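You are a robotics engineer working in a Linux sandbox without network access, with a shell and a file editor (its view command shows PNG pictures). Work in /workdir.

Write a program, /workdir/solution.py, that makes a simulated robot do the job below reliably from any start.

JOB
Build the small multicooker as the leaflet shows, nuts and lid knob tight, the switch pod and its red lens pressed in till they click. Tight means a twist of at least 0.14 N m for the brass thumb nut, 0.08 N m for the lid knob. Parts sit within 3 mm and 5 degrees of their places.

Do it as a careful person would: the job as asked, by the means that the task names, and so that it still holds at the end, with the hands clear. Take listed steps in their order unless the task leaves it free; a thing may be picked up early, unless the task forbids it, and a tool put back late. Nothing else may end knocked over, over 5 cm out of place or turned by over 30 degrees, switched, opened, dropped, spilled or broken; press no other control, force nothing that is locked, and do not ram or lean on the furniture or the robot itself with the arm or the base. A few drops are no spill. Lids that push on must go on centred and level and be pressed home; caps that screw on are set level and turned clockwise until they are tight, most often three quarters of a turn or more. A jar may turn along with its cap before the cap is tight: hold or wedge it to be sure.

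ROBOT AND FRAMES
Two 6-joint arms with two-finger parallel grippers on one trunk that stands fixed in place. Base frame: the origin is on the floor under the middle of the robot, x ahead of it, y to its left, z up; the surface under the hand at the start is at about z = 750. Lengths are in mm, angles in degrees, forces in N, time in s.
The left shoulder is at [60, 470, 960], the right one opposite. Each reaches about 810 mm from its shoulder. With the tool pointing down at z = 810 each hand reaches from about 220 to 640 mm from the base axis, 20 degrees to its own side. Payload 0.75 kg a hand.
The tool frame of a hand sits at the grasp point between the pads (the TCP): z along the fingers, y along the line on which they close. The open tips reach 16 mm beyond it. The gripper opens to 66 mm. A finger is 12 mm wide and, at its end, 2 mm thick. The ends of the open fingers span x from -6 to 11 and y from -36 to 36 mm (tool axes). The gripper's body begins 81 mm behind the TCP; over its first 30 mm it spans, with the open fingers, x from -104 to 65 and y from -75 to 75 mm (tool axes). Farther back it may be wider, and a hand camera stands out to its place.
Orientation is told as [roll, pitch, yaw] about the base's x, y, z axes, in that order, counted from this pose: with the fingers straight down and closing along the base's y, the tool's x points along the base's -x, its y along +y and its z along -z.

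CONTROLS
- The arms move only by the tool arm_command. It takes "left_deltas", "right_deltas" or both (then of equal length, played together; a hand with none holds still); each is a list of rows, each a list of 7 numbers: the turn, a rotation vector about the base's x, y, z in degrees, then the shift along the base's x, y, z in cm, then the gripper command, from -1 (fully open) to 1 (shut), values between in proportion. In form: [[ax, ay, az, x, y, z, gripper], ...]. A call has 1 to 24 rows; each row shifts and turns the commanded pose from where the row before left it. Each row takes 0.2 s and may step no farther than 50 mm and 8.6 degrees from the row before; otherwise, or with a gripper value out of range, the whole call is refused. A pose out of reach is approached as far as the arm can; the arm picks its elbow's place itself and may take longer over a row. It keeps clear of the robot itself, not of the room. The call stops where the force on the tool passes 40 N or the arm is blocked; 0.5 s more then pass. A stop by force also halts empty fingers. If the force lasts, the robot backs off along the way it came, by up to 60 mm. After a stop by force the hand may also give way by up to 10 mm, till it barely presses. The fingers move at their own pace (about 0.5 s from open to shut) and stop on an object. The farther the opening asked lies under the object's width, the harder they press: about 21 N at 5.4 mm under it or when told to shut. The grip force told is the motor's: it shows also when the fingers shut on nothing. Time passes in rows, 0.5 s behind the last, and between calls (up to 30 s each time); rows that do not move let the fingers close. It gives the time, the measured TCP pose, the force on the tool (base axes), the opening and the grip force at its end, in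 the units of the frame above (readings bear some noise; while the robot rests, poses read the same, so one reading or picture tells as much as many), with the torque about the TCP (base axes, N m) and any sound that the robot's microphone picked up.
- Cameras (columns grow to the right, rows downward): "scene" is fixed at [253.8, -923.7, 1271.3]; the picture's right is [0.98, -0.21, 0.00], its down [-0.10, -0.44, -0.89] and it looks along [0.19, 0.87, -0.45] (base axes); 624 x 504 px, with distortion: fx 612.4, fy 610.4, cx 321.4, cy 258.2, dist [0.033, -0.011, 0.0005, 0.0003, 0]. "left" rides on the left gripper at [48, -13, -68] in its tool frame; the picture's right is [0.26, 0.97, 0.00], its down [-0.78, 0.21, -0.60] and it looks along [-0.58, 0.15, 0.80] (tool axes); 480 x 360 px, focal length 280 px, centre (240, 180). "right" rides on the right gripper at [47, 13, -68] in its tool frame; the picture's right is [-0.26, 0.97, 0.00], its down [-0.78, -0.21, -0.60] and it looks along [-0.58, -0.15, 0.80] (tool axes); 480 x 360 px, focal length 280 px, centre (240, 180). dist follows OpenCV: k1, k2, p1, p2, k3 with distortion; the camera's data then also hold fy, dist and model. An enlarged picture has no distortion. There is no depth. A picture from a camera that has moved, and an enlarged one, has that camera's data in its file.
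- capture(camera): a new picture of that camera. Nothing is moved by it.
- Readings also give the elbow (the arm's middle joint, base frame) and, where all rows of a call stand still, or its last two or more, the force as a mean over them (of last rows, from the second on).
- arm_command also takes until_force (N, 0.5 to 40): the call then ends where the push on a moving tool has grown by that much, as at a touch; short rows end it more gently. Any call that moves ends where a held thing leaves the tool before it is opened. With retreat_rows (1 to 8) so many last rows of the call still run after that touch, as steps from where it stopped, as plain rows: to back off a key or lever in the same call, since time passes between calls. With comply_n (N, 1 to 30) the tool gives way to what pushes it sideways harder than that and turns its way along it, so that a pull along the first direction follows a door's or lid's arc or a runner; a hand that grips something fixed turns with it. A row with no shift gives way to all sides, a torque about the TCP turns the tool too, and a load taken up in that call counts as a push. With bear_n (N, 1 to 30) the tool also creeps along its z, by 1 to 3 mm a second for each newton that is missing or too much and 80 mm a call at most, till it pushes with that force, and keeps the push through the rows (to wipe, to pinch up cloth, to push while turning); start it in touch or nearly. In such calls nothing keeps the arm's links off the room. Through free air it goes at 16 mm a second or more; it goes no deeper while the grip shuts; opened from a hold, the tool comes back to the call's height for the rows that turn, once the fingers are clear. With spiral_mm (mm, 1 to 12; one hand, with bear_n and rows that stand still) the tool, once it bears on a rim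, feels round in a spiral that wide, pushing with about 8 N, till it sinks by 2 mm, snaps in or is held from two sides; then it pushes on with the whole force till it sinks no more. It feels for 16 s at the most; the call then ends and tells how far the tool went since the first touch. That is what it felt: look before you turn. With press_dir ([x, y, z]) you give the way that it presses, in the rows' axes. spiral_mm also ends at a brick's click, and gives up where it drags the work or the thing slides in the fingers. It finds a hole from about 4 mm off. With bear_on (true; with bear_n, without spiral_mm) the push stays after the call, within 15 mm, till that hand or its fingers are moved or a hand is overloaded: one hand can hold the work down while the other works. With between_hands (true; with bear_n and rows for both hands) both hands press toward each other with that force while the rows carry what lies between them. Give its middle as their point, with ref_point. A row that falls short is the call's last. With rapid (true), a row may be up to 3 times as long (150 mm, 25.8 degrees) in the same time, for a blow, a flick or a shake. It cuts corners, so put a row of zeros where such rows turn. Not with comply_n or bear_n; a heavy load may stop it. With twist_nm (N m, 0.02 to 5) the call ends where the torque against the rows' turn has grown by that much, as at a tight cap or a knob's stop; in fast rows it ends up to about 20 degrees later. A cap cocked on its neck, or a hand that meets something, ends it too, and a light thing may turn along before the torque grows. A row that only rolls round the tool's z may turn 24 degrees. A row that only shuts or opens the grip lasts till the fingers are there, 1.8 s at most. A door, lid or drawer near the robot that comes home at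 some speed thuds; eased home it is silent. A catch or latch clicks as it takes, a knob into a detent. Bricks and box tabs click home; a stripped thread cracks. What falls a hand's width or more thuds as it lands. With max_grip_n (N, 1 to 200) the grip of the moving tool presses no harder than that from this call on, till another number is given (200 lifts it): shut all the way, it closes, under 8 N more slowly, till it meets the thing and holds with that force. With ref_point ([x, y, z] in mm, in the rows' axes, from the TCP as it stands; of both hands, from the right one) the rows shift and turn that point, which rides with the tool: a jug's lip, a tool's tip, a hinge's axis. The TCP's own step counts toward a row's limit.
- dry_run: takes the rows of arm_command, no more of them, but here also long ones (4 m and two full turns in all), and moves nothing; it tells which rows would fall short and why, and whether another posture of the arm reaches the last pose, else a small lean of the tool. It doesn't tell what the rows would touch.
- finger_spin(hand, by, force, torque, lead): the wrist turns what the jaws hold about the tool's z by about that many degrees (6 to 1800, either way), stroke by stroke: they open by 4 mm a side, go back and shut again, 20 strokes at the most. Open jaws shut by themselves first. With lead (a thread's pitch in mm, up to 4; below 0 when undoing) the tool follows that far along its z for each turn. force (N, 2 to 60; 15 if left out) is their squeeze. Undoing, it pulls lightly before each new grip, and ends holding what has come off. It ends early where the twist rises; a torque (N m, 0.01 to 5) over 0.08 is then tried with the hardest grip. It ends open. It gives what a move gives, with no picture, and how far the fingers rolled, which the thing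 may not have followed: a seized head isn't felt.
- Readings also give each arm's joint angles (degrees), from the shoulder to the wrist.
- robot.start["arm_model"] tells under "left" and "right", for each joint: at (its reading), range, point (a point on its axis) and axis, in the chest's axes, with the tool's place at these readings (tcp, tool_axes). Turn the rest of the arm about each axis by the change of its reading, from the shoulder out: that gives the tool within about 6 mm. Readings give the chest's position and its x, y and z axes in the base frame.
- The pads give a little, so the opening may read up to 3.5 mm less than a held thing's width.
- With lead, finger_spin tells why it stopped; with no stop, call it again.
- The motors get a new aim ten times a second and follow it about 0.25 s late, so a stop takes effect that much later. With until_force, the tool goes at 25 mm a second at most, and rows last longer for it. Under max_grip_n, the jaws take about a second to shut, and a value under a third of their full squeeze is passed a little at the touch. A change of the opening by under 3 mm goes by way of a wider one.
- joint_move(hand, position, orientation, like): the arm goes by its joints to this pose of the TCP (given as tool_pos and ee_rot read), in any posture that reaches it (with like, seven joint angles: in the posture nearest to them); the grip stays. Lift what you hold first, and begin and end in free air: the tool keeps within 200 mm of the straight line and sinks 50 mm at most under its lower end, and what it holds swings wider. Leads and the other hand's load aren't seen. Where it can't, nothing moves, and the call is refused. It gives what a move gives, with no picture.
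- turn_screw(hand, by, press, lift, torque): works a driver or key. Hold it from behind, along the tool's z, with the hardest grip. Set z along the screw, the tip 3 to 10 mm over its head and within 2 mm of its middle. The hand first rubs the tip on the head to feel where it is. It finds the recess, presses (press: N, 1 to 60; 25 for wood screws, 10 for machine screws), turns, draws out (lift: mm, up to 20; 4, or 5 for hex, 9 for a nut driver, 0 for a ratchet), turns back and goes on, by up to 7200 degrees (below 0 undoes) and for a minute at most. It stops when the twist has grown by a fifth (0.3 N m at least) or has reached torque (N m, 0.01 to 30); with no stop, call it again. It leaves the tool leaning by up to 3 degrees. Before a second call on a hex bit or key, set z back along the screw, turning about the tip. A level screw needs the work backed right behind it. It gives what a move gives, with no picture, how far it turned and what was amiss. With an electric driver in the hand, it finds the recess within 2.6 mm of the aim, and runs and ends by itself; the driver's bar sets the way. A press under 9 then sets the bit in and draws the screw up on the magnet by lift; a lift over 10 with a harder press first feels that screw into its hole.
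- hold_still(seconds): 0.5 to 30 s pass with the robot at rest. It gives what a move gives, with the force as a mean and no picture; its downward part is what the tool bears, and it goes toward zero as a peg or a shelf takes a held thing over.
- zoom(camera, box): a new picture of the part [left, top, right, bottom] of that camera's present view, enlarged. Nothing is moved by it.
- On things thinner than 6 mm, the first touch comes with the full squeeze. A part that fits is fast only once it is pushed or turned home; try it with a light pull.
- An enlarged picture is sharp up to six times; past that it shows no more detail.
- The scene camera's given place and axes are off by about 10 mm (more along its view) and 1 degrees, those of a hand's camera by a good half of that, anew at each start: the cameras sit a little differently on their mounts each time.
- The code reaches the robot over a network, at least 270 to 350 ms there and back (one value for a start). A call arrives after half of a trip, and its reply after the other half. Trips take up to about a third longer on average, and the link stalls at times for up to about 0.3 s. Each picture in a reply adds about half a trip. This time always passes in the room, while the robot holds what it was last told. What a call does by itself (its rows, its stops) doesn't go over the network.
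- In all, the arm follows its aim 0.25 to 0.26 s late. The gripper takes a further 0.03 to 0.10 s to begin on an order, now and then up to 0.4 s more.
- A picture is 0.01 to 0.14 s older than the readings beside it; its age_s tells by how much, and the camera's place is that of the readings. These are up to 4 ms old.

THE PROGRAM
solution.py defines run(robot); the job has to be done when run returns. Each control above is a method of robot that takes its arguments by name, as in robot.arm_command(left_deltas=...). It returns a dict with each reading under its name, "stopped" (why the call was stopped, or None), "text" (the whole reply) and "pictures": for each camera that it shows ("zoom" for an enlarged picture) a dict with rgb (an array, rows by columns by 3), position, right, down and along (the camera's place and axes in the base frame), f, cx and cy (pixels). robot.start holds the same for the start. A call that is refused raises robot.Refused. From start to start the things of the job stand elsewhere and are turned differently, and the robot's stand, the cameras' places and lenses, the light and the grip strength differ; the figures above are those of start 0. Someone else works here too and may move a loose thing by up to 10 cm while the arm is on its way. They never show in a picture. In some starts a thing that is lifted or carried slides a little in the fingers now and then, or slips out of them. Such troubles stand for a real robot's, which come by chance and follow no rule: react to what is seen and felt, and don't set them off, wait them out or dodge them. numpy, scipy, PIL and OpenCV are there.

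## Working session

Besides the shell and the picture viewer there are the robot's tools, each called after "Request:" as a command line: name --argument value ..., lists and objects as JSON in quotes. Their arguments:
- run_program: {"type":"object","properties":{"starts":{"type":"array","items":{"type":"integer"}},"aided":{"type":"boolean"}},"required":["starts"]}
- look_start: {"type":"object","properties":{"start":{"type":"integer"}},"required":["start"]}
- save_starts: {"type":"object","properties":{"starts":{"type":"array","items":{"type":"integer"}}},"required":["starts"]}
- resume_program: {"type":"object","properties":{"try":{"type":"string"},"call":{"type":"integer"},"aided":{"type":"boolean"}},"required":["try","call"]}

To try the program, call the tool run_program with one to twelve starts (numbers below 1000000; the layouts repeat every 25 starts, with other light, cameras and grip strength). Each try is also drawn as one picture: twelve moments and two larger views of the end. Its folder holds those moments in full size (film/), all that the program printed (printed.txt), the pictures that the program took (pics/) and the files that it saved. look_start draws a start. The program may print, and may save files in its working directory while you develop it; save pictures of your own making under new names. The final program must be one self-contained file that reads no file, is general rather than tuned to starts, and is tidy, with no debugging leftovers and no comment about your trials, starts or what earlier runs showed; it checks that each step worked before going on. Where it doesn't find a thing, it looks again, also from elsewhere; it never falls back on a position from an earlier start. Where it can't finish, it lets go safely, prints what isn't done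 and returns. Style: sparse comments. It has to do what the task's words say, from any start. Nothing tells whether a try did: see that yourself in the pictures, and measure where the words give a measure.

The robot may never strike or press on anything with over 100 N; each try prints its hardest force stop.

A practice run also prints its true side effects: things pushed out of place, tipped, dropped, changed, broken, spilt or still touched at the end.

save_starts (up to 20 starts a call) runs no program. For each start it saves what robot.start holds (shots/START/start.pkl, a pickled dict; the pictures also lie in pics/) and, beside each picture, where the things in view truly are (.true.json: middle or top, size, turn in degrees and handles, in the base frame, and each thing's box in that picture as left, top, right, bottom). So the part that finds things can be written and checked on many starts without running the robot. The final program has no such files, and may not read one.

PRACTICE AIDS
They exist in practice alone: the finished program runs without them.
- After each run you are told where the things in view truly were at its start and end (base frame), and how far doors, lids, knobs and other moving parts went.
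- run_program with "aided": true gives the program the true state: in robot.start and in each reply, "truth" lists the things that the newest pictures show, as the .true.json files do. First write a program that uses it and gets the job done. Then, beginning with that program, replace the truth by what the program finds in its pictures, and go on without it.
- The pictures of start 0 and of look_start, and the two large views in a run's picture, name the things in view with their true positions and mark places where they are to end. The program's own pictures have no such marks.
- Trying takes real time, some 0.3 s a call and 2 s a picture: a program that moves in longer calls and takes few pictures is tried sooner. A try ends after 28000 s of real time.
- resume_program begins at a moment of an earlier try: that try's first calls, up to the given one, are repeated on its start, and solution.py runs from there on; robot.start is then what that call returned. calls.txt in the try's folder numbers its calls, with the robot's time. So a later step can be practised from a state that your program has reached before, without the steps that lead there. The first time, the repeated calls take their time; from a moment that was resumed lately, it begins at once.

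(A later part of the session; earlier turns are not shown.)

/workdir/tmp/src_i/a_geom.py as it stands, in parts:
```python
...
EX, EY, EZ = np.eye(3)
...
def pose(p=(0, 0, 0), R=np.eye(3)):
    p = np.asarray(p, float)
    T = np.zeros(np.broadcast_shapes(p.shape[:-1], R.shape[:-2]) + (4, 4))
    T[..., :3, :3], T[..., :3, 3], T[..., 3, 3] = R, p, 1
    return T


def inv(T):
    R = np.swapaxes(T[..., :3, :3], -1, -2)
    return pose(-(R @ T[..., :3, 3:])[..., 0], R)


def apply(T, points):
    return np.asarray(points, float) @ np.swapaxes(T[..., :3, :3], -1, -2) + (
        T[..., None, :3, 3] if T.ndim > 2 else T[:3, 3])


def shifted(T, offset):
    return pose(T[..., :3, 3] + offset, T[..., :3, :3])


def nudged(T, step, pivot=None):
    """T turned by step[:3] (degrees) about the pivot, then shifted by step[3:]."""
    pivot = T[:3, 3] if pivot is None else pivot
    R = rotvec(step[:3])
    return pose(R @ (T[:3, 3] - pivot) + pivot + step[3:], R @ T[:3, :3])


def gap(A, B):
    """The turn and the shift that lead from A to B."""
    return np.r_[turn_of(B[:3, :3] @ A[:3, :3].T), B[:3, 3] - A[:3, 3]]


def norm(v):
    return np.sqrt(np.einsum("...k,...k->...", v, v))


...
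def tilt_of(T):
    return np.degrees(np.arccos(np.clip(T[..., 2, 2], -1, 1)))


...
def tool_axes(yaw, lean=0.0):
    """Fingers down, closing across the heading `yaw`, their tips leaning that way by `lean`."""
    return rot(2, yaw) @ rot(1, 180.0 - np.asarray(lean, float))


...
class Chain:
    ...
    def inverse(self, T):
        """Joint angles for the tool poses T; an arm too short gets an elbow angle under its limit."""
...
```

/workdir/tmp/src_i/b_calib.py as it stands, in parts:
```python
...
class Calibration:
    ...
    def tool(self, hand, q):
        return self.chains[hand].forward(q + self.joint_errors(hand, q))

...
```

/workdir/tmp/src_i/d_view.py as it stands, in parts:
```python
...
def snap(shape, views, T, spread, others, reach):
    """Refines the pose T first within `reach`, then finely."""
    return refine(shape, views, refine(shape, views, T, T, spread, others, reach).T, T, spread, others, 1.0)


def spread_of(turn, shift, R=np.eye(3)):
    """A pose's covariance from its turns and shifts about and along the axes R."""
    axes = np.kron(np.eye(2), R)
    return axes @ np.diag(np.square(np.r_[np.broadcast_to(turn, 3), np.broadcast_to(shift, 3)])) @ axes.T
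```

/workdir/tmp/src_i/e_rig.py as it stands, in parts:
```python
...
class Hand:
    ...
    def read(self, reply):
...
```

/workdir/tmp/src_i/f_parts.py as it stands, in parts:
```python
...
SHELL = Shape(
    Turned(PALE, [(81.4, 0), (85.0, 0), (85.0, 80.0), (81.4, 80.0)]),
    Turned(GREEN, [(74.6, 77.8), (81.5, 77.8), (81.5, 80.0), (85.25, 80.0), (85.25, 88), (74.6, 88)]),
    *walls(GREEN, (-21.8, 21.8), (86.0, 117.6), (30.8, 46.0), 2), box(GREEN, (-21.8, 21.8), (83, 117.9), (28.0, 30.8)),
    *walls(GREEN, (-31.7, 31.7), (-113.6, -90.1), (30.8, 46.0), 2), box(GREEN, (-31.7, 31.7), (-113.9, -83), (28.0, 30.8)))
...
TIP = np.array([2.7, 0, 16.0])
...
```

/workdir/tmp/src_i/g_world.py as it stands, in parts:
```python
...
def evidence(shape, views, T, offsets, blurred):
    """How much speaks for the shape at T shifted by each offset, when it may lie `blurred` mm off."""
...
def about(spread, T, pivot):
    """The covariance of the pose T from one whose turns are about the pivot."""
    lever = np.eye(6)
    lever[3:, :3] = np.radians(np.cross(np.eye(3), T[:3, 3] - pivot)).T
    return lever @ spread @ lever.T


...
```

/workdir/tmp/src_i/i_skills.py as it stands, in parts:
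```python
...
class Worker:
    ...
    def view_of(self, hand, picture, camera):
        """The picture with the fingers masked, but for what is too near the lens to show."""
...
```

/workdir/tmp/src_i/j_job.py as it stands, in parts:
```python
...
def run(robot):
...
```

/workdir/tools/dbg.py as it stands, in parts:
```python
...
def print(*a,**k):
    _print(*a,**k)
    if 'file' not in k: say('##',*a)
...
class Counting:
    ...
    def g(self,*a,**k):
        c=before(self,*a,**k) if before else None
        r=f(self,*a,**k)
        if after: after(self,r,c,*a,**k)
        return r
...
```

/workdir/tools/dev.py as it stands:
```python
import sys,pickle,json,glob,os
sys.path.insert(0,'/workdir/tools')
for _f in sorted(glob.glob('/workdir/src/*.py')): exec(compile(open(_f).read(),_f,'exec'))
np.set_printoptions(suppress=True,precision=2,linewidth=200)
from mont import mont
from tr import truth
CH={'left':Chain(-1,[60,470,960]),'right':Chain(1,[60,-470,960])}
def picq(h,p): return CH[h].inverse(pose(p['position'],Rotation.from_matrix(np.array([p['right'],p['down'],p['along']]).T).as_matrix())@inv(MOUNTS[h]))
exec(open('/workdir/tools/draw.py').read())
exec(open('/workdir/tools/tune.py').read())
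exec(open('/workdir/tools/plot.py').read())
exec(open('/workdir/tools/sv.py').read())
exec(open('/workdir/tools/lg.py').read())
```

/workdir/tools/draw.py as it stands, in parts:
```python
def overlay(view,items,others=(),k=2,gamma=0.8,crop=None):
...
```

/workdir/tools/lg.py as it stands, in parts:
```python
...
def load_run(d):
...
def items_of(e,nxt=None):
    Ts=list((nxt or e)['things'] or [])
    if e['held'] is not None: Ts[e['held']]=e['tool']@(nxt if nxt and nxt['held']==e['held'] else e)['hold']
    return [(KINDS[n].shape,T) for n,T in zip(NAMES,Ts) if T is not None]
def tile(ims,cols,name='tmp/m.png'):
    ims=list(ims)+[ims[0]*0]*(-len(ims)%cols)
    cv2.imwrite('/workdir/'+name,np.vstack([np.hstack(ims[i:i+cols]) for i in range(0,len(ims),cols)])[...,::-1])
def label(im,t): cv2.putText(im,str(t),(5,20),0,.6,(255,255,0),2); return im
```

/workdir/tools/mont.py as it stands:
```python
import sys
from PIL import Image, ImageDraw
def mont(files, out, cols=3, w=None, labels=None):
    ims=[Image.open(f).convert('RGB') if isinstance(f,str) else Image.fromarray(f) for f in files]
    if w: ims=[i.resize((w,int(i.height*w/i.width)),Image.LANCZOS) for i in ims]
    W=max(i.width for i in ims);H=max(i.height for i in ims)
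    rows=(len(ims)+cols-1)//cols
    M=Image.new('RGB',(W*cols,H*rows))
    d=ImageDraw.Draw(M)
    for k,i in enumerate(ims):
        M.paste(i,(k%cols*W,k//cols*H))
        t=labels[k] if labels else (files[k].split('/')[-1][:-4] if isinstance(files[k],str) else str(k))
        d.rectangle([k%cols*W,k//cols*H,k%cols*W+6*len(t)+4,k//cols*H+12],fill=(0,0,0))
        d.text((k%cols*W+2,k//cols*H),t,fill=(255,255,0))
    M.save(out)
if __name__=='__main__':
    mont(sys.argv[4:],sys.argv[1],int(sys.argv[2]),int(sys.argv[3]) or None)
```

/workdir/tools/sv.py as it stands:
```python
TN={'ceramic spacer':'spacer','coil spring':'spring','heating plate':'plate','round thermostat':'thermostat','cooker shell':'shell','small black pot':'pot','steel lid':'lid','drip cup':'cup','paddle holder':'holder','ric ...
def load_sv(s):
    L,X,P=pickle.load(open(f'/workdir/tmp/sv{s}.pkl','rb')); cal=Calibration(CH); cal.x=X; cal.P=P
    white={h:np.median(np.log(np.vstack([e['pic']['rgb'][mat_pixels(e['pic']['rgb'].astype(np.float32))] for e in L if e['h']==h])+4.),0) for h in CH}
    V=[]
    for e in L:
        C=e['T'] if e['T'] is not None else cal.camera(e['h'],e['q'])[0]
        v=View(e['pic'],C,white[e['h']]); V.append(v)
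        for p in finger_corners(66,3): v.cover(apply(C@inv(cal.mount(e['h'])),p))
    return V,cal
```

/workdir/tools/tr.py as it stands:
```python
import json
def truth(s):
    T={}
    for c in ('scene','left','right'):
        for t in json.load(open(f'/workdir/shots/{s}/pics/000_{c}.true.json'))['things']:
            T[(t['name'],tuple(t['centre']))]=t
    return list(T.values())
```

```bash
cd /workdir && awk '$1>=540 && $1<=665' runs/050_start24/trace.txt | grep -v detect | grep -a -v "settle\|travel" | cut -c1-130 | head -70; sed -n 29,58p src/f_parts.py; sed -n 104,209p src/f_parts.py; grep -a -h "PICK shell" runs/04[0-9]*/trace.txt runs/050*/trace.txt | grep seat | awk '{print $NF}' | sort -n | uniq -c | tr '\n' ';'
```

```text
 543   size_up 0.79 len 899 [-1.7  2.2  0.1  0.3  0.3 -2. ] open 30.2
 543   cooker 0.64/0.65 len 4761 [-0.4  0.4 -0.1  0. ]
 543   parent 0.75 len 1763 [ 0.7  0.4  0.7 -0.  -0.1 -0.3]
 545   size_up 0.75 len 888 [-0.2 -1.8 -0.  -0.7  0.  -1.8] open 30.2
 545   parent 0.65 len 650 [ 0.1  0.1 -0.  -0.2 -1.5  0.2]
 547   size_up 0.77 len 893 [ 0.9 -2.2 -0.  -1.  -0.6 -1.4] open 30.2
 547   parent 0.57 len 611 [-0.  -0.   0.   0.4 -0.  -0.3]
 547 lined up [-1.   0.6 -0.  -0.9  0.6 16.2]
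 548   touch [ 0.4 -0.   0.  -0.7  1.5  1.7] F [3.8, 3.9, -2.0]
 550   touch [ 0.   0.1  0.1 -0.1  1.  -0.5] F [0.7, -0.7, -3.0]
 553   cooker 0.74/0.75 len 4317 [-0.8 -0.5  1.5  0. ]
 553   parent 0.82 len 2140 [ 0.2  0.   0.   0.1 -0.2 -0.5]
 553 inspect True 0.70 [ 0.   0.1  0.   0.6  0.7 -0.3] [-0.  -0.1 -0.   0.   0.   0.3]
 553 built thermostat 
 553 ===== shell t=1062 cpu=58 wall=2398
 553 PICK shell left [545. 199. 806.] tilt 1 -> [381. 289. 762.] tilt 2
 556 confirm shell True [-0.5  0.  -0.2 -0.6  0.2  1.2] tilt 0 drift [-0.1 -0.  -0.1  0.2 -0.6  0.2]
 559 picked True open 8.2 of 10.6
 561   size_up 0.53 len 1260 [-0.3  1.1 -0.3  0.6  0.7 -2.2] open 8.2
 563   touch [-0.1  0.   0.1  0.3 -0.3  2.7] F [-1.7, -0.5, 6.8]
 565   touch [-0.2 -0.3  0.1  0.9 -0.4  2.1] F [-0.5, 0.1, -2.5]
 567 confirm shell True [-0.3  0.3 -0.3 -0.8  0.9  0.7] tilt 0 drift [-0.  -0.  -0.   0.1 -0.3 -0.1]
 567 PICK shell left [381. 290. 807.] tilt 23 -> seat tilt 23
 569 confirm shell True [ 0.5 -0.7  0.  -0.2 -0.6  0.3] tilt 0 drift [ 0.1 -0.1  0.   0.3  0.4  0.2]
 572 picked True open 10.0 of 10.6
 575   size_up 0.53 len 1794 [ 1.5 -0.5  0.5 -3.4 -1.8  4.6] open 10.2
 575 ## Setback: the shell has slid in the fingers
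 576   touch [-0.9 -0.1 -0.3  0.4 -4.4  4.3] F [-1.8, 4.6, -3.7]
 577   touch [-0.1 -0.2 -0.4 -0.2 -1.   1.6] F [5.1, -13.5, -1.8]
 577 ===== shell t=1116 cpu=65 wall=2489
 579   size_up 0.56 len 1758 [ 1.3  0.5  0.1 -2.2 -1.2  5.3] open 10.2
 579   cooker 0.61/0.65 len 1730 [-0.2 -0.3  0.1  0. ]
 579   parent 0.55 len 484 [ 0.   0.1  0.  -0.4  0.5 -0.1]
 581   size_up 0.64 len 1885 [ 0.6  0.3  0.5 -0.8 -1.6 -0. ] open 10.2
 581 ## Setback: the shell has slid in the fingers
 582   touch [-1.1 -0.3  0.   1.6 -2.9 12.8] F [-1.4, 2.2, -4.5]
 583   touch [ 0.1  0.3  0.1 -0.2  0.3 -2.2] F [3.6, -7.5, -2.6]
 583 ===== shell t=1128 cpu=68 wall=2513
 585   size_up 0.56 len 1868 [ 0.3  0.5 -0.4 -1.   0.2  2.6] open 10.2
 585 ## Setback: the shell has slid in the fingers
 586   touch [ 0.3 -0.1 -0.3  0.5 -0.8 -1.8] F [1.1, -0.3, -5.6]
 586 ===== shell t=1135 cpu=70 wall=2528
 589   size_up 0.57 len 1960 [ 0.6  0.4  0.5 -0.8 -1.6 -0.2] open 10.2
 591   touch [ 0.3  0.  -0.   1.2  0.1  1.3] F [0.4, -0.3, 0.9]
 593   touch [-0.2 -0.2  0.1  1.2 -0.9  3.1] F [-1.0, 0.9, -2.8]
 595 confirm shell True [ 0.  -0.9 -0.   0.1  0.7  0.2] tilt 0 drift [ 0.1 -0.   0.   0.1  0.4  0.3]
 595 PICK shell left [382. 291. 807.] tilt 23 -> seat tilt 23
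 597 confirm shell True [-0.  -0.1 -0.1  0.   0.1 -0. ] tilt 0 drift [ 0.1 -0.1  0.   0.2  0.6  0.2]
 600 picked True open 10.0 of 10.6
 603   size_up 0.63 len 1451 [ 3.7 -1.6 -0.5 -4.5 -5.5  5.1] open 10.0
 603   cooker 0.61/0.62 len 1559 [-0.   0.3  0.1  0. ]
 603   parent 0.54 len 388 [ 0.  -0.  -0.  -1.2  0.1 -0.1]
 605   size_up 0.65 len 1420 [ 3.4 -0.1 -0.9 -2.8 -4.5  7.3] open 10.0
 605 ## Setback: the shell has slid in the fingers
 606   touch [ 0.8  0.5 -0.  -1.2  2.  -6.2] F [-0.3, 0.5, -5.0]
 607   touch [-1.2 -0.6 -0.   2.  -4.  11.5] F [-1.2, 0.6, -5.6]
 608   touch [-0.3 -0.3 -0.1  0.5  0.1 -0.2] F [3.7, -8.7, -1.5]
 608 ===== shell t=1180 cpu=77 wall=2626
 610   size_up 0.63 len 1551 [ 3.7 -0.8 -0.7 -4.2 -4.6  8.8] open 10.1
 610   cooker 0.66/0.67 len 1664 [ 0.1  1.1 -0.2  0. ]
 610   parent 0.64 len 821 [ 0.   0.1  0.  -0.4  0.1  0. ]
 612   size_up 0.64 len 1542 [ 4.  -0.9 -0.6 -3.9 -5.2  8. ] open 10.1
 612   parent 0.72 len 896 [-0.2  0.1  0.   0.3  0.6  0.4]
 614   size_up 0.58 len 1336 [ 4.2  0.4 -1.1 -2.6 -5.1 10. ] open 10.1
 614   parent 0.43 len 658 [-0.2  0.1  0.  -0.3  0.2  0.3]
 616   size_up 0.65 len 1492 [ 4.1 -0.3 -0.9 -2.8 -5.3  8.5] open 10.1
 616   parent 0.68 len 1011 [-0.2  0.  -0.   0.2 -0.4  0.3]
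 617 lined up [ 0.1  0.3  0.1 -0.1  1.4  9. ]
 618   touch [-0.1  0.1  0.1  0.3  0.1  2.7] F [0.8, -0.2, -1.0]
 619   touch [-0.3  0.1  0.2 -0.8 -1.6  2.5] F [-0.4, 0.9, 0.6]
SHELL = Shape(
    Turned(PALE, [(81.4, 0), (85.0, 0), (85.0, 80.0), (81.4, 80.0)]),
    Turned(GREEN, [(74.6, 77.8), (81.5, 77.8), (81.5, 80.0), (85.25, 80.0), (85.25, 88), (74.6, 88)]),
    *walls(GREEN, (-21.8, 21.8), (86.0, 117.6), (30.8, 46.0), 2), box(GREEN, (-21.8, 21.8), (83, 117.9), (28.0, 30.8)),
    *walls(GREEN, (-31.7, 31.7), (-113.6, -90.1), (30.8, 46.0), 2), box(GREEN, (-31.7, 31.7), (-113.9, -83), (28.0, 30.8)))
POD = Shape(box(PALE, (-13.85, 13.85), (-24.9, 24.9), (0, 39.4)),
            Turned(PALE, [(8.4, 39.4), (10.05, 39.4), (10.05, 45.9), (8.4, 45.9)]),
            box(GREEN, (-20.7, -13.85), (-11.9, 11.9), (17.2, 22.8)))
LENS = Shape(Turned(RED, [(0, 0), (6.95, 0, 0.7), (6.95, 14.0), (6.45, 16.7), (4.95, 18.95), (2.7, 20.45), (0, 21)]))
POT = Shape(Turned(DARK, [(0, 0), (34.0, 0), (43.0, 4), (50.2, 11), (56.8, 23), (64.5, 39), (69.9, 57), (71.4, 76.3), (68.4, 76.3),
                          (66.9, 57), (61.6, 40), (54, 24), (47.6, 13), (41, 6.6), (33, 3), (0, 3)]))
LID = Shape(Turned(STEEL, [(0, 0), (66.9, 0), (66.9, 7.0), (75.1, 7.0), (75.1, 9.0), (45.2, 18.0), (11.0, 21.2),
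                           (11.0, 33.1), (3, 33.1), (3, 40), (2, 41), (0, 41)]))
KNOB = Shape(Turned(GREEN, [(3.3, 0), (11.0, 0), (11.0, 13.0), (16.7, 13.0), (16.7, 19.5), (15.05, 25), (0, 25), (0, 10), (3.3, 10)]))
CUP = Shape(*walls(STEEL, (-18, 18), (-12, 12), (2, 36), 2.0), box(STEEL, (-18, 18), (-12, 12), (0, 2)))
HOLDER = Shape(*walls(PINK, (-28, 28), (-8, 8), (2, 46), 2.0), box(PINK, (-28, 28), (-8, 8), (0, 2)))
PADDLE = Shape(*[Block(PALE, mirrored([(s * x, half, z) for s in (1, -1) for x, z in outline]), False) for half, outline in (
    (2.8, [(17, 0), (23.0, 8), (22.85, 46.2), (9.2, 67.9)]), (3.75, [(7.6, 65), (9.85, 126), (9.4, 130), (7.0, 132.9), (3.5, 134.4)]))])

# The mat and what is fixed on it, about the place where the base is laid out.
MAT_LOW, MAT_HIGH = np.array([-175.5, -441.0]), np.array([183.5, 441.0])
MAT = Shape(box(BLUE, *zip(MAT_LOW, MAT_HIGH), (-12, 0)))
STAND = np.array([149.0, 0, 0])
FIXTURES = Shape(
    Turned(WOOD, [(10.0, 0), (15.0, 0), (15.0, 14.0), (10.0, 14.0)], (-73.0, 172.0)),
    *[Turned(WOOD, [(0, 0), (2.5, 0), (2.5, 12.0), (0, 12.0)], (-135.0, y)) for y in (142.0, 190.0, 238.0)],
    *walls(WOOD, (141.0, 159.0), (-28.0, 28.0), (0, 25.0), 4.0))


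# ---------------------------------------------------------------- the hand, in the tool's frame
SPARE = 9.0


class Grip:
    """The tool's pose in a part's frame, the width between the fingers there and what speaks against it."""

    def __init__(self, T, width, cost=0.0):
        self.T, self.width, self.cost = T, width, cost
        self.opening = min(width + SPARE, FULL_OPEN)


LEANS = np.r_[np.arange(-90, 90.1, 7.5), 41, 49, 56]
ALL_ROUND = np.arange(-180, 180, 7.5)


def pinches(point, width, yaws=(0,), leans=LEANS, beyond=3.0, cost=0.0, frame=np.eye(3)):
    """Grips whose finger tips reach `beyond` the point."""
    return [Grip(pose(point - R @ (TIP - beyond * EZ), R), width, cost)
            for yaw in yaws for lean in leans for R in [frame @ tool_axes(yaw, lean)]]


def rim_pinches(radius, z, width, beyond, slope=0.0, around=360):
    """Grips across a rim, their tips sloping inward by `slope`."""
    return [grip for a in range(0, around, 15) for grip in pinches(
        rot(2, a) @ [radius, 0, z], width, (90, 270), np.arange(-45, 61, 7.5), beyond, frame=rot(2, a) @ rot(1, slope))]


def wall_pinches(*dimensions, **options):
    """Grips on a thin wall, which sways in leaning fingers."""
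    grips = rim_pinches(*dimensions, **options)
    for grip in grips:
        grip.cost = (np.degrees(np.arcsin(grip.T[2, 0])) / 7.5) ** 2
    return grips


def sighted(grips, marks, nearest):
    """The grips, at a cost for those with none of the marks under the hand's camera."""
    for grip in grips:
        grip.cost += 5 * (not any(nearest < x < 60 and abs(y) < 50 for x, y, _ in apply(inv(grip.T), np.array(marks))))
    return grips


def screw_pinch(z, width):
    """The upright grip that has the part on the wrist's axis and the finger tips at this height."""
    return [Grip(pose([0, 0, z + TIP[2]], tool_axes(0)), width)]


def top_pinches(height, width):
    """Leaning grips that take the part with the lower edge of the pads, and so reach over what stands before it."""
    return pinches(EZ * (height + 1.5), width, leans=LEANS[np.abs(np.abs(LEANS) - 45) < 16], beyond=9.5, cost=3.0)


def end_pinches(height):
    return pinches(EZ * height / 2, height, leans=(0,), cost=2.0, frame=rot(0, 90))


class Kind:
    """A sort of part: its shape, the ways in which it can rest, be held and be pressed home.

    In the poses `alike` it serves the same, in those of `looks` it looks the same: a nut takes its thread one way up only.
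    It may stand awry by `sway` degrees, and be let go `drop` mm over the table.
    """

    def __init__(self, name, shape, turns, grips, rests=(), reversible=False, presses=()):
        self.name, self.shape, self.turns, self.reversible, self.presses = name, shape, turns, reversible, list(presses)
        self.round, self.middle = turns == 24, EZ * shape.centre
        self.over = pose(2 * self.middle, rot(0, 180))
        spins = pose((0, 0, 0), rot(2, np.arange(turns) * 360 / turns))
        self.looks = np.r_[spins, spins @ self.over] if reversible or name == "nut" else spins
        self.alike = self.looks if reversible else spins
        self.rests = [np.eye(3)] + list(rests)
        self.sway, self.drop = (1.5, 5.0) if name == "paddle" else (0.4, 0.0)
        self.candidates = grips
        self.hull = shape.points[ConvexHull(shape.points).vertices]
        points = shape.points[::len(shape.points) // 200 + 1]
        self.balls = np.c_[points, np.full(len(points), np.clip(shape.radius / 15, 1, 6))]

    def grips(self):
        """Those grips which the open hand can take without touching the part."""
        def free(grip):
            balls = np.vstack([hand_balls(grip.opening) - [0, 0, back, 0] for back in (0, 10, 25)])
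            return np.all(self.shape.distance(apply(grip.T, balls[:, :3]), 45) > balls[:, 3])
        return [grip for grip in self.candidates if free(grip)]

    def matched(self, T, like):
        """Of the poses that look the same as T, the one turned most like `like`."""
        Ts = T @ self.looks
        T = Ts[np.einsum("nij,ij->n", Ts[:, :3, :3], like[:3, :3]).argmax()]
        M = T[:3, :3].T @ like[:3, :3]
        return T @ pose(R=rot(2, self.round * np.degrees(np.arctan2(M[1, 0] - M[0, 1], M[0, 0] + M[1, 1]))))

    def headings(self, rest, step):
        """The turns about the vertical that make it look different when it rests in this way."""
        if abs(rest[2, 2]) > 0.99:
            return np.zeros(1) if self.round else np.arange(0, 360 / self.turns, step)
        return np.arange(0, 180 if self.reversible else 360, step)


LYING, ON_EDGE, UPENDED = rot(0, 90), rot(1, 90), rot(0, 180)
QUARTERS = (0, 90, 180, 270)
KINDS = {kind.name: kind for kind in (
    Kind("base", BASE, 1, pinches([-108, 0, 15.6], 57.2, (0, 180), np.arange(-30, 46, 7.5), 1.5)),
    Kind("shell", SHELL, 1, sighted(wall_pinches(79.9, 82, 10.6, 14, -1.5), mirrored([(0, 102, 46)]), -16)),
    Kind("pot", POT, 24, wall_pinches(69.0, 70, 3.0, 4.5, 8.5, 15), [UPENDED]),
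    Kind("lid", LID, 24, pinches([0, 0, 26.5], 22) + pinches([0, 0, 28.0], 22, cost=1)),
     20 2;      3 8;     11 15;      4 23;      4 30;      3 45;
```

```bash
cd /workdir && cat > tools/show2.py <<'E'
# show2.py RUN:call ... 
exec(open('/workdir/tools/dev.py').read())
ims=[];R={}
for arg in sys.argv[1:]:
    if ':' in arg: run,a=arg.split(':')
    else: a=arg
    if run not in R: R[run]=load_run(run)
    L,S=R[run]; ks=sorted(L)
    k=max(j for j in ks if j<=int(a.rstrip("rb"))); e=L[k]; nx=[L[j] for j in ks if j>k and L[j]['things'] and norm(gap(L[j]['camera'],e['camera']))>1e-3]
    it=[] if a.endswith('r') else items_of(e,None if a.endswith('b') else nx[0] if nx else dict(things=[t for t,_ in S['things']],held=None))
    ims.append(label(overlay(view_of(e),it,k=1),run[9:]+':%d'%k))
tile(ims,min(3,len(ims)))
E
python tools/show2.py 050_start108:567 572 578 585r 050_start109:587 589 050_start24:575 581 585
```

```text
(no output)
```

View /workdir/tmp/m.png

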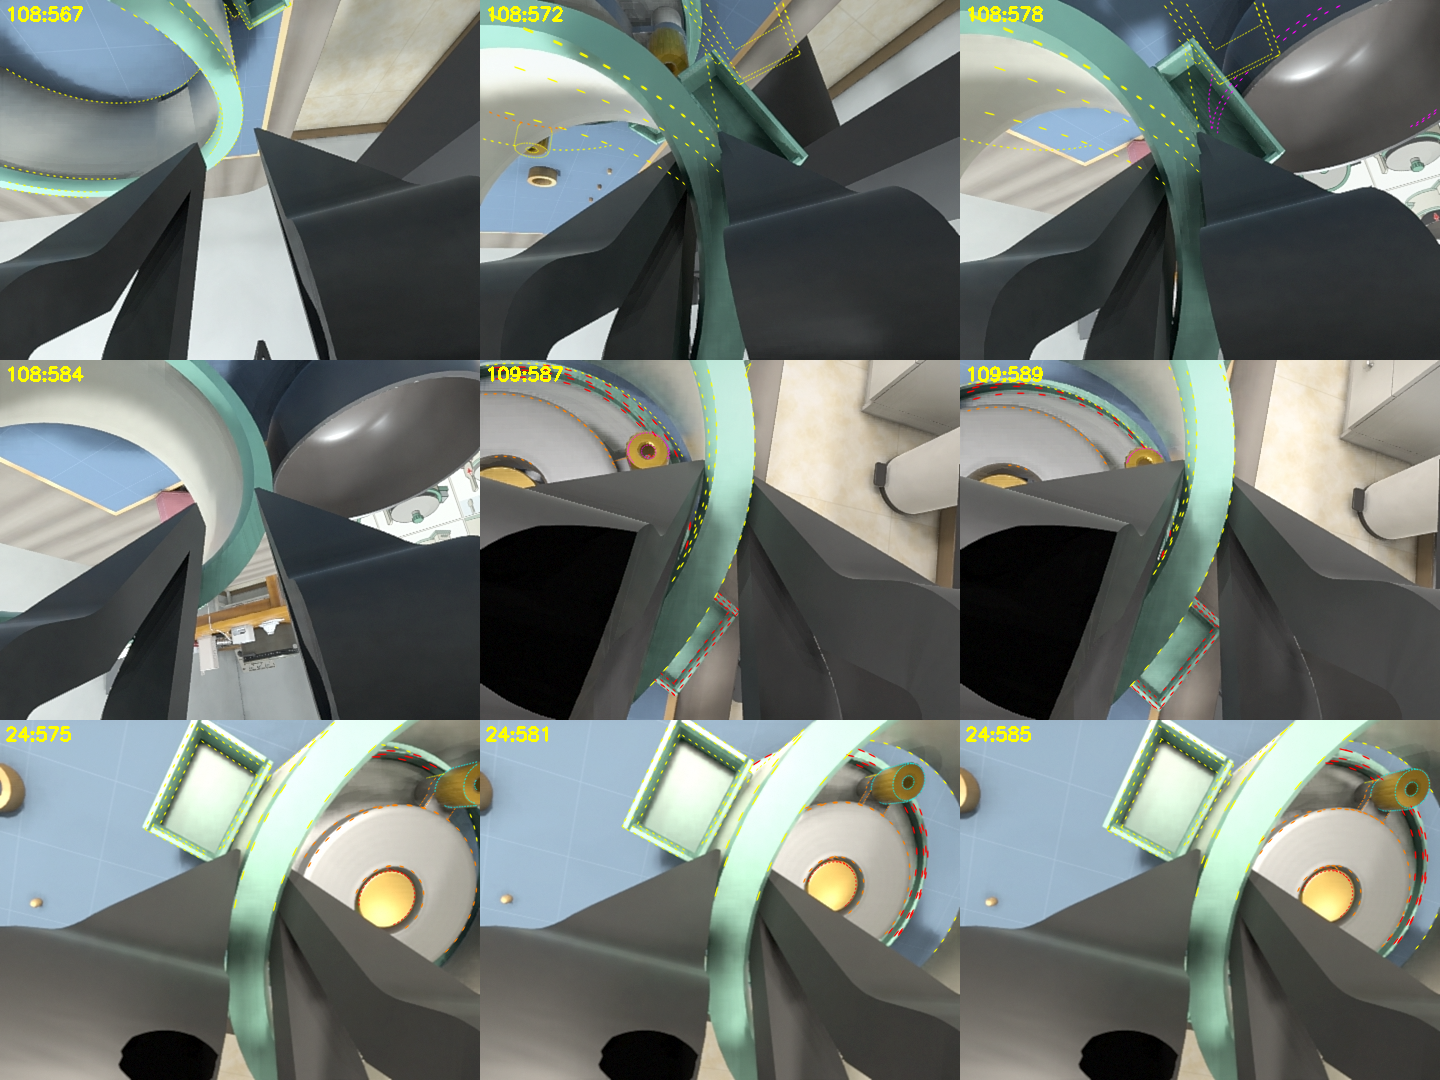

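```bash
cd /workdir && cat > tmp/t2.py <<'E'
exec(open('tools/dev.py').read())
for z in (828,846,866,885,916,942,970):
    print(z,[ (d,round(float(CH['right'].inverse(pose([60+d*.7071,-470+d*.7071,z],tool_axes(0)))[2]))) for d in range(500,640,20)])
L,S=load_run('050_start108'); ims=[]
for k in (572,578):
    e=L[k]; v=view_of(e); tool=e['tool']; before=tool@e['hold']; pivot=apply(tool,TIP-10*EZ)
    best=[]
    offs=np.array(list(itertools.product(np.arange(-12,13,4.),[-3,0,3],np.arange(-12,13,4.))))@tool[:3,:3].T
    for a in range(-40,41,8):
      for b in range(-40,41,8):
        for c in (-16,-8,0,8,16):
            T=nudged(before,np.r_[tool[:3,:3]@[a,b,c],0,0,0],pivot)
            s=evidence(SHELL,[v],T,offs,2.5); best.append((s.max(),shifted(T,offs[s.argmax()])))
    best.sort(key=lambda t:-t[0])
    fits=[snap(SHELL,[v],T,about(spread_of(5,4),T,pivot),(),6.) for _,T in best[:10]]
    f=max(fits,key=lambda f:f.share); g=gap(before,f.T)
    print(k,f.share,'turn in tool axes',g[:3]@tool[:3,:3],'world',g[:3],'tilt',tilt_of(f.T),'pivot in shell',apply(inv(f.T),apply(tool,TIP)),apply(inv(before),apply(tool,TIP)),'lowest',apply(f.T,SHELL.points)[:,2].min(), 'tool axes',tool[:3,:3].T)
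    ims.append(overlay(v,[(SHELL,f.T)],k=1))
tile(ims,2)
E
python tmp/t2.py;  grep -a "PICK pot" runs/04[5-9]*/trace.txt runs/050*/trace.txt | awk '{print $1,$5,$(NF)}' | sed 's/runs.//;s/.trace.txt//' | tr '\n' ';'
```

```text
828 [(500, 79), (520, 71), (540, 63), (560, 54), (580, 42), (600, 21), (620, 11)]
846 [(500, 78), (520, 70), (540, 62), (560, 53), (580, 41), (600, 11), (620, 11)]
866 [(500, 76), (520, 69), (540, 61), (560, 51), (580, 38), (600, 11), (620, 11)]
885 [(500, 75), (520, 67), (540, 59), (560, 49), (580, 35), (600, 11), (620, 11)]
916 [(500, 72), (520, 64), (540, 55), (560, 44), (580, 27), (600, 11), (620, 11)]
942 [(500, 69), (520, 61), (540, 51), (560, 39), (580, 11), (600, 11), (620, 11)]
970 [(500, 64), (520, 56), (540, 45), (560, 30), (580, 11), (600, 11), (620, 11)]
572 0.4595896125511515 turn in tool axes [44.63 22.56  2.74] world [ 12.04 -41.87 -24.7 ] tilt 43.98460563330137 pivot in shell [-23.91 -79.31  76.72] [-27.12 -75.75  70.83] lowest 820.7687367264299 tool axes [[ 0.63 -0.59 -0.51]
 [-0.67 -0.74  0.01]
 [-0.38  0.33 -0.86]]
578 0.3895204024512829 turn in tool axes [37.65 19.71 12.75] world [-19.57  26.87 -29.39] tilt 32.73810256284511 pivot in shell [-16.53 -78.3   71.28] [-27.12 -75.75  70.83] lowest 807.8027077721039 tool axes [[-0.83  0.25 -0.5 ]
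 [ 0.27  0.96  0.03]
 [ 0.49 -0.11 -0.86]]
045_start0: right 17;045_start0: right 17;045_start0: right 17;045_start0: right 17;045_start0: right 17;045_start2: right 8;045_start7: right 8;045_start7: right 8;045_start7: right 8;045_start7: right 8;045_start7: right 8;045_start7: right 8;045_start9: right 17;045_start9: right 17;045_start9: right 8;047_start12: right 8;047_start13: right 8;047_start14: right 8;047_start17: right 8;047_start17: left 17;047_start17: left 17;047_start18: right 8;047_start22: right 8;047_start23: right 17;050_start103: right 8;050_start104: right 8;050_start106: right 8;050_start109: right 17;050_start110: right 11;050_start110: left 8;050_start120: right 8;
```

View /workdir/tmp/m.png

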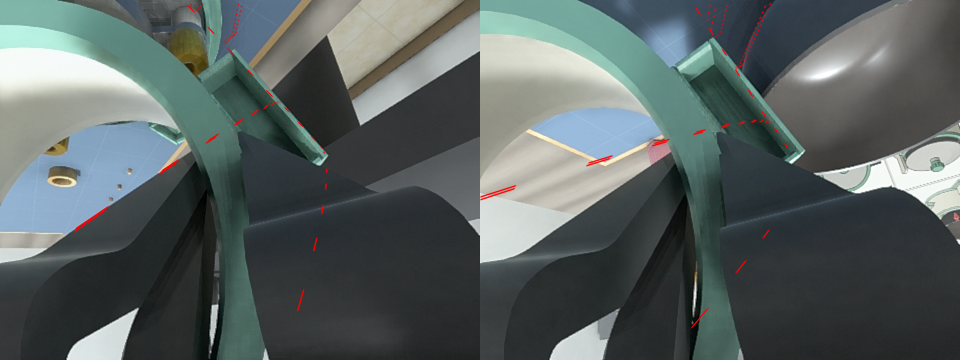

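```bash
cd /workdir && awk '$1>=622 && $1<=760' runs/050_start24/trace.txt | grep -v detect | grep -a -v "parent\|search" | cut -c1-130 | head -110; python tools/show2.py 050_start24:660 684 690 696 700 724
```

```text
 625 travel right [ 351. -159.  977.] err [ 0.  -0.3 -0.1  0.4  2.1 -1.8]
 626   cooker 0.55/0.57 len 3097 [ 0.4  0.7 -0.8  0. ]
 626 inspect True 0.69 [ 0.4 -0.2 -1.2 -0.6 -0.7  1.1] [-0.4  0.2  1.2  0.   0.  -1.1]
 626 built shell 
 626 ===== pod t=1215 cpu=81 wall=2689
 626 PICK pod right [ 691. -370.  772.] tilt 16 -> [ 551. -481.  762.] tilt 15
 628 travel right [ 677. -382.  847.] err [ 0.1 -0.3 -0.2  0.9 -1.1  4.9]
 630 confirm pod True [ 0.4  0.3  0.3 -0.2  0.2 -0.7] tilt 1 drift [-0.2  0.1  0.1 -0.7 -1.2  0.5]
 631   settle [ 0.6 -1.1  2.2] 1
 636   settle [ 0.9  0.2 -1.1] 5
 637 picked True open 49.0 of 50.0
 639 travel right [ 557. -481.  824.] err [ 0.  -0.1  0.2  1.8 -0.8 -0.1]
 640   size_up 0.58 len 1916 [-0.8 -0.1 -0.9  0.8  0.8 -1.3] open 49.0
 642   touch [ 0.3  0.1 -0.2 -0.4  1.3  0.6] F [1.2, -0.1, 1.7]
 644   touch [ 0.1 -0.  -0.  -0.3  0.4  0.2] F [2.4, -0.1, -2.4]
 645 PICK pod right [ 551. -479.  785.] tilt 8 -> seat tilt 8
 646 travel right [ 546. -479.  863.] err [ 0.1  0.3 -0.1 -0.1  2.  -2.4]
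 648 confirm pod True [ 0.4  0.4 -0.9 -0.1 -1.5 -1.6] tilt 1 drift [-0.2  0.1  0.  -0.8 -1.1  0.3]
 649   settle [ 0.1 -2.1  0.1] 1
 652   settle [ 0.9 -0.1  0.9] 3
 653 picked True open 48.9 of 50.0
 655 travel right [ 276. -108.  838.] err [-0.3 -0.1 -0.  -0.  -0.8  1.5]
 657   size_up 0.58 len 2092 [-0.   0.4 -0.3  1.2 -0.1  1.2] open 48.9
 657   cooker 0.55/0.59 len 3395 [-0.3  0.  -0.8  0. ]
 659   size_up 0.58 len 2094 [ 0.   0.4 -0.3  1.2 -0.1  1.2] open 48.9
 659 lined up [-0.2 -0.1  0.1  0.  -0.8 14.6]
 660   touch [-0.  -0.1  0.2 -0.2 -0.7  0.9] F [0.9, 1.4, 1.7]
 661   touch [-0.  -0.1  0.1 -0.3 -0.6  1.6] F [1.0, 0.6, 1.3]
 663   touch [-0.  -0.2 -0.3  1.6 -1.9  1.9] F [-0.2, -1.2, -1.9]
 665 travel right [ 271. -108.  869.] err [-0.1 -0.1 -0.   0.4  0.4 -0.8]
 668   settle [-0.2  0.3  0.6] 1
 669   touch [-0.1 -0.   0.2 -0.2  0.2  0.8] F [-0.9, -0.2, 4.1]
 670 SOUND 'snap'
 671   touch [ 0.1  0.1 -0.3 -0.2 -2.1  0.5] F [0.8, -0.1, -2.6]
 672 PRESSED pod True
 674   cooker 0.54/0.54 len 4552 [-0.2 -0.  -0.5  0. ]
 674 inspect True 0.65 [ 0.4  0.1  0.4  0.2  0.3 -0.5] [-0.4 -0.1 -0.4  0.   0.   0.5]
 674 built pod 
 674 ===== lens t=1296 cpu=86 wall=2819
 674 PICK lens right [ 556. -154.  773.] tilt 7 -> seat tilt 8
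 675 travel right [ 551. -154.  849.] err [ 0.2  0.  -0.2  1.9 -4.   2.6]
 677 confirm lens True [ 0.   0.3 -0.   0.2  0.1 -0.1] tilt 0 drift [-0.1  0.  -0.  -0.3 -0.7  0.1]
 678   settle [-1.6 -3.4  2.6] 1
 679   settle [-0.1 -0.3  0.8] 1
 680 picked True open 12.6 of 14.0
 681 travel right [ 275. -108.  860.] err [-0.3  0.3 -0.  -1.8 -0.1 -4.5]
 683   size_up 0.81 len 190 [-0.7 -0.5  0.1 -0.6  0.   0.7] open 12.6
 683   cooker 0.49/0.49 len 4173 [0.4 0.5 1.1 0. ]
 685   size_up 0.72 len 219 [-0.9  1.2  0.1  0.8  0.4  0.7] open 12.6
 687   size_up 0.88 len 185 [-0.1  0.7  0.  -0.2 -0.1  0.7] open 12.6
 687 lined up [-1.  -0.3 -0.   0.4 -0.5 10. ]
 688   touch [-0.3  0.1  0.1 -0.4  0.3 -0.8] F [0.0, 0.2, 2.8]
 690   size_up 0.98 len 44 [ 0.2  0.1 -0.  -0.2 -0.1  0.6] open 12.6
 690   gauge [-0.5 -0.3  2.1]
 691 SOUND 'snap'
 692   touch [-0.   0.1 -0.2  0.2  0.8 -1. ] F [0.7, 0.7, -2.4]
 695 travel right [ 271. -106.  889.] err [-0.2  0.1  0.1 -0.9  1.1 -0.8]
 700   settle [ 0.  -0.6  0.1] 3
 701   touch [-0.4 -0.1 -0.2  0.4 -1.2 -0.1] F [0.3, -0.8, 0.8]
 707 SOUND 'pop'
 709   touch [-0.   0.1 -0.1  2.9 -2.   0.1] F [-0.3, -0.9, -3.0]
 710 PRESSED lens False
 710 ## Setback: the lens does not click
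 710 ===== lens t=1352 cpu=88 wall=2923
 710 PICK lens left [ 274. -108.  826.] tilt 23 -> seat tilt 22
 713 travel left [258. -94. 899.] err [ 0.2  0.1  0.1 -2.6  0.2  2.9]
 715 confirm lens True [-0.1  0.1 -0.   0.5  0.5 -0.1] tilt 1 drift [ 0.2  0.   0.   0.1  0.4 -0.5]
 716   settle [0.6 0.3 2.7] 1
 720   settle [ 1.1  0.7 -0.2] 4
 721 picked True open 12.5 of 14.0
 722 travel left [ 273. -107.  859.] err [-0.1  0.1  0.2  1.3 -0.7  1.2]
 724   size_up 0.73 len 286 [-0.2 -1.3  0.1 -0.7  0.1 -0.4] open 12.1
 724 ## Setback: the cooker is not where it was
 725   touch [ 0.4  0.4 -0.3 -0.7 -2.  -3.7] F [0.6, 0.1, -4.1]
 725 ===== lens t=1380 cpu=90 wall=2966
 728 travel right [ 343. -165.  948.] err [-0.2  0.  -0.3 -2.3  0.3  0.1]
 729 found [('cooker', 380, -128, 817, 0)]
 732 travel left [ 272. -107.  858.] err [-0.3 -0.4 -0.2 -4.3 -2.3  4.9]
 734   size_up 0.74 len 295 [-0.8 -0.4  0.4 -0.5  0.3 -0.4] open 12.3
 734   cooker 0.26/0.23 len 4133 [0. 0. 0. 0.]
 736   size_up 0.79 len 301 [-0.8 -0.8  0.3 -0.6  0.3 -0.4] open 12.3
 738   size_up 0.81 len 278 [-0.6 -0.7  0.3 -0.5  0.3 -0.5] open 12.2
 740   size_up 0.76 len 290 [-0.8  0.2  0.4 -0.3  0.4 -0.6] open 12.2
 741 lined up [-0.5  0.   0.  -1.6 -2.3 15.4]
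 742   touch [-0.5 -0.2 -0.4 -7.5 -3.4  6.7] F [-6.8, 9.5, 15.0]
 744   size_up 0.77 len 240 [ 1.9 -1.5 -0.7 -1.2 -0.1 -1.6] open 12.6
 744   gauge [-7.7 -4.5 11.2]
 747   size_up 0.80 len 283 [ 1.8 -1.3 -0.6 -1.2  0.  -1.8] open 12.5
 747   cooker 0.22/0.23 len 4348 [0. 0. 0. 0.]
 749   size_up 0.75 len 339 [  1.6 -10.6  -0.6  -1.6  -0.5  -3.3] open 12.5
 749 ## Setback: the lens has slid in the fingers
 750 SOUND 'pop'
 750   touch [ 0.9  0.1  1.6 12.3  7.2 -9.4] F [0.2, -0.6, -2.0]
 751 SOUND 'thud'
 751   touch [-0.8  0.1  0.   3.2 -1.2 10.7] F [-0.6, 2.7, -2.6]
 752   touch [-0.3 -0.1 -0.4 -3.2 -2.5  3.2] F [-2.0, 10.1, -0.1]
 752 ===== lens t=1428 cpu=94 wall=3094
 753 travel left [291.  28. 801.] err [-0.9  0.7 -0.6 -2.4 -3.2  9.1]
 754   size_up 0.83 len 268 [ 0.7 -9.  -0.2 -1.5 -0.1 -3. ] open 12.5
 756   touch [-0.2  0.2  0.4  0.5 -0.2  2.7] F [-0.7, 1.1, 9.3]
 758   touch [ 0.2 -0.2  0.4  0.5  0.1 -0.8] F [3.0, -5.1, -2.6]
 759 PICK lens right [291.  29. 772.] tilt 8 -> seat tilt 8Traceback (most recent call last):
  File "/workdir/tools/show2.py", line 10, in <module>
    it=[] if a.endswith('r') else items_of(e,None if a.endswith('b') else nx[0] if nx else dict(things=[t for t,_ in S['things']],held=None))
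                                  ~~~~~~~~^^^^^^^^^^^^^^^^^^^^^^^^^^^^^^^^^^^^^^^^^^^^^^^^^^^^^^^^^^^^^^^^^^^^^^^^^^^^^^^^^^^^^^^^^^^^^^^^^^^
  File "<string>", line 20, in items_of
IndexError: list assignment index out of range
```

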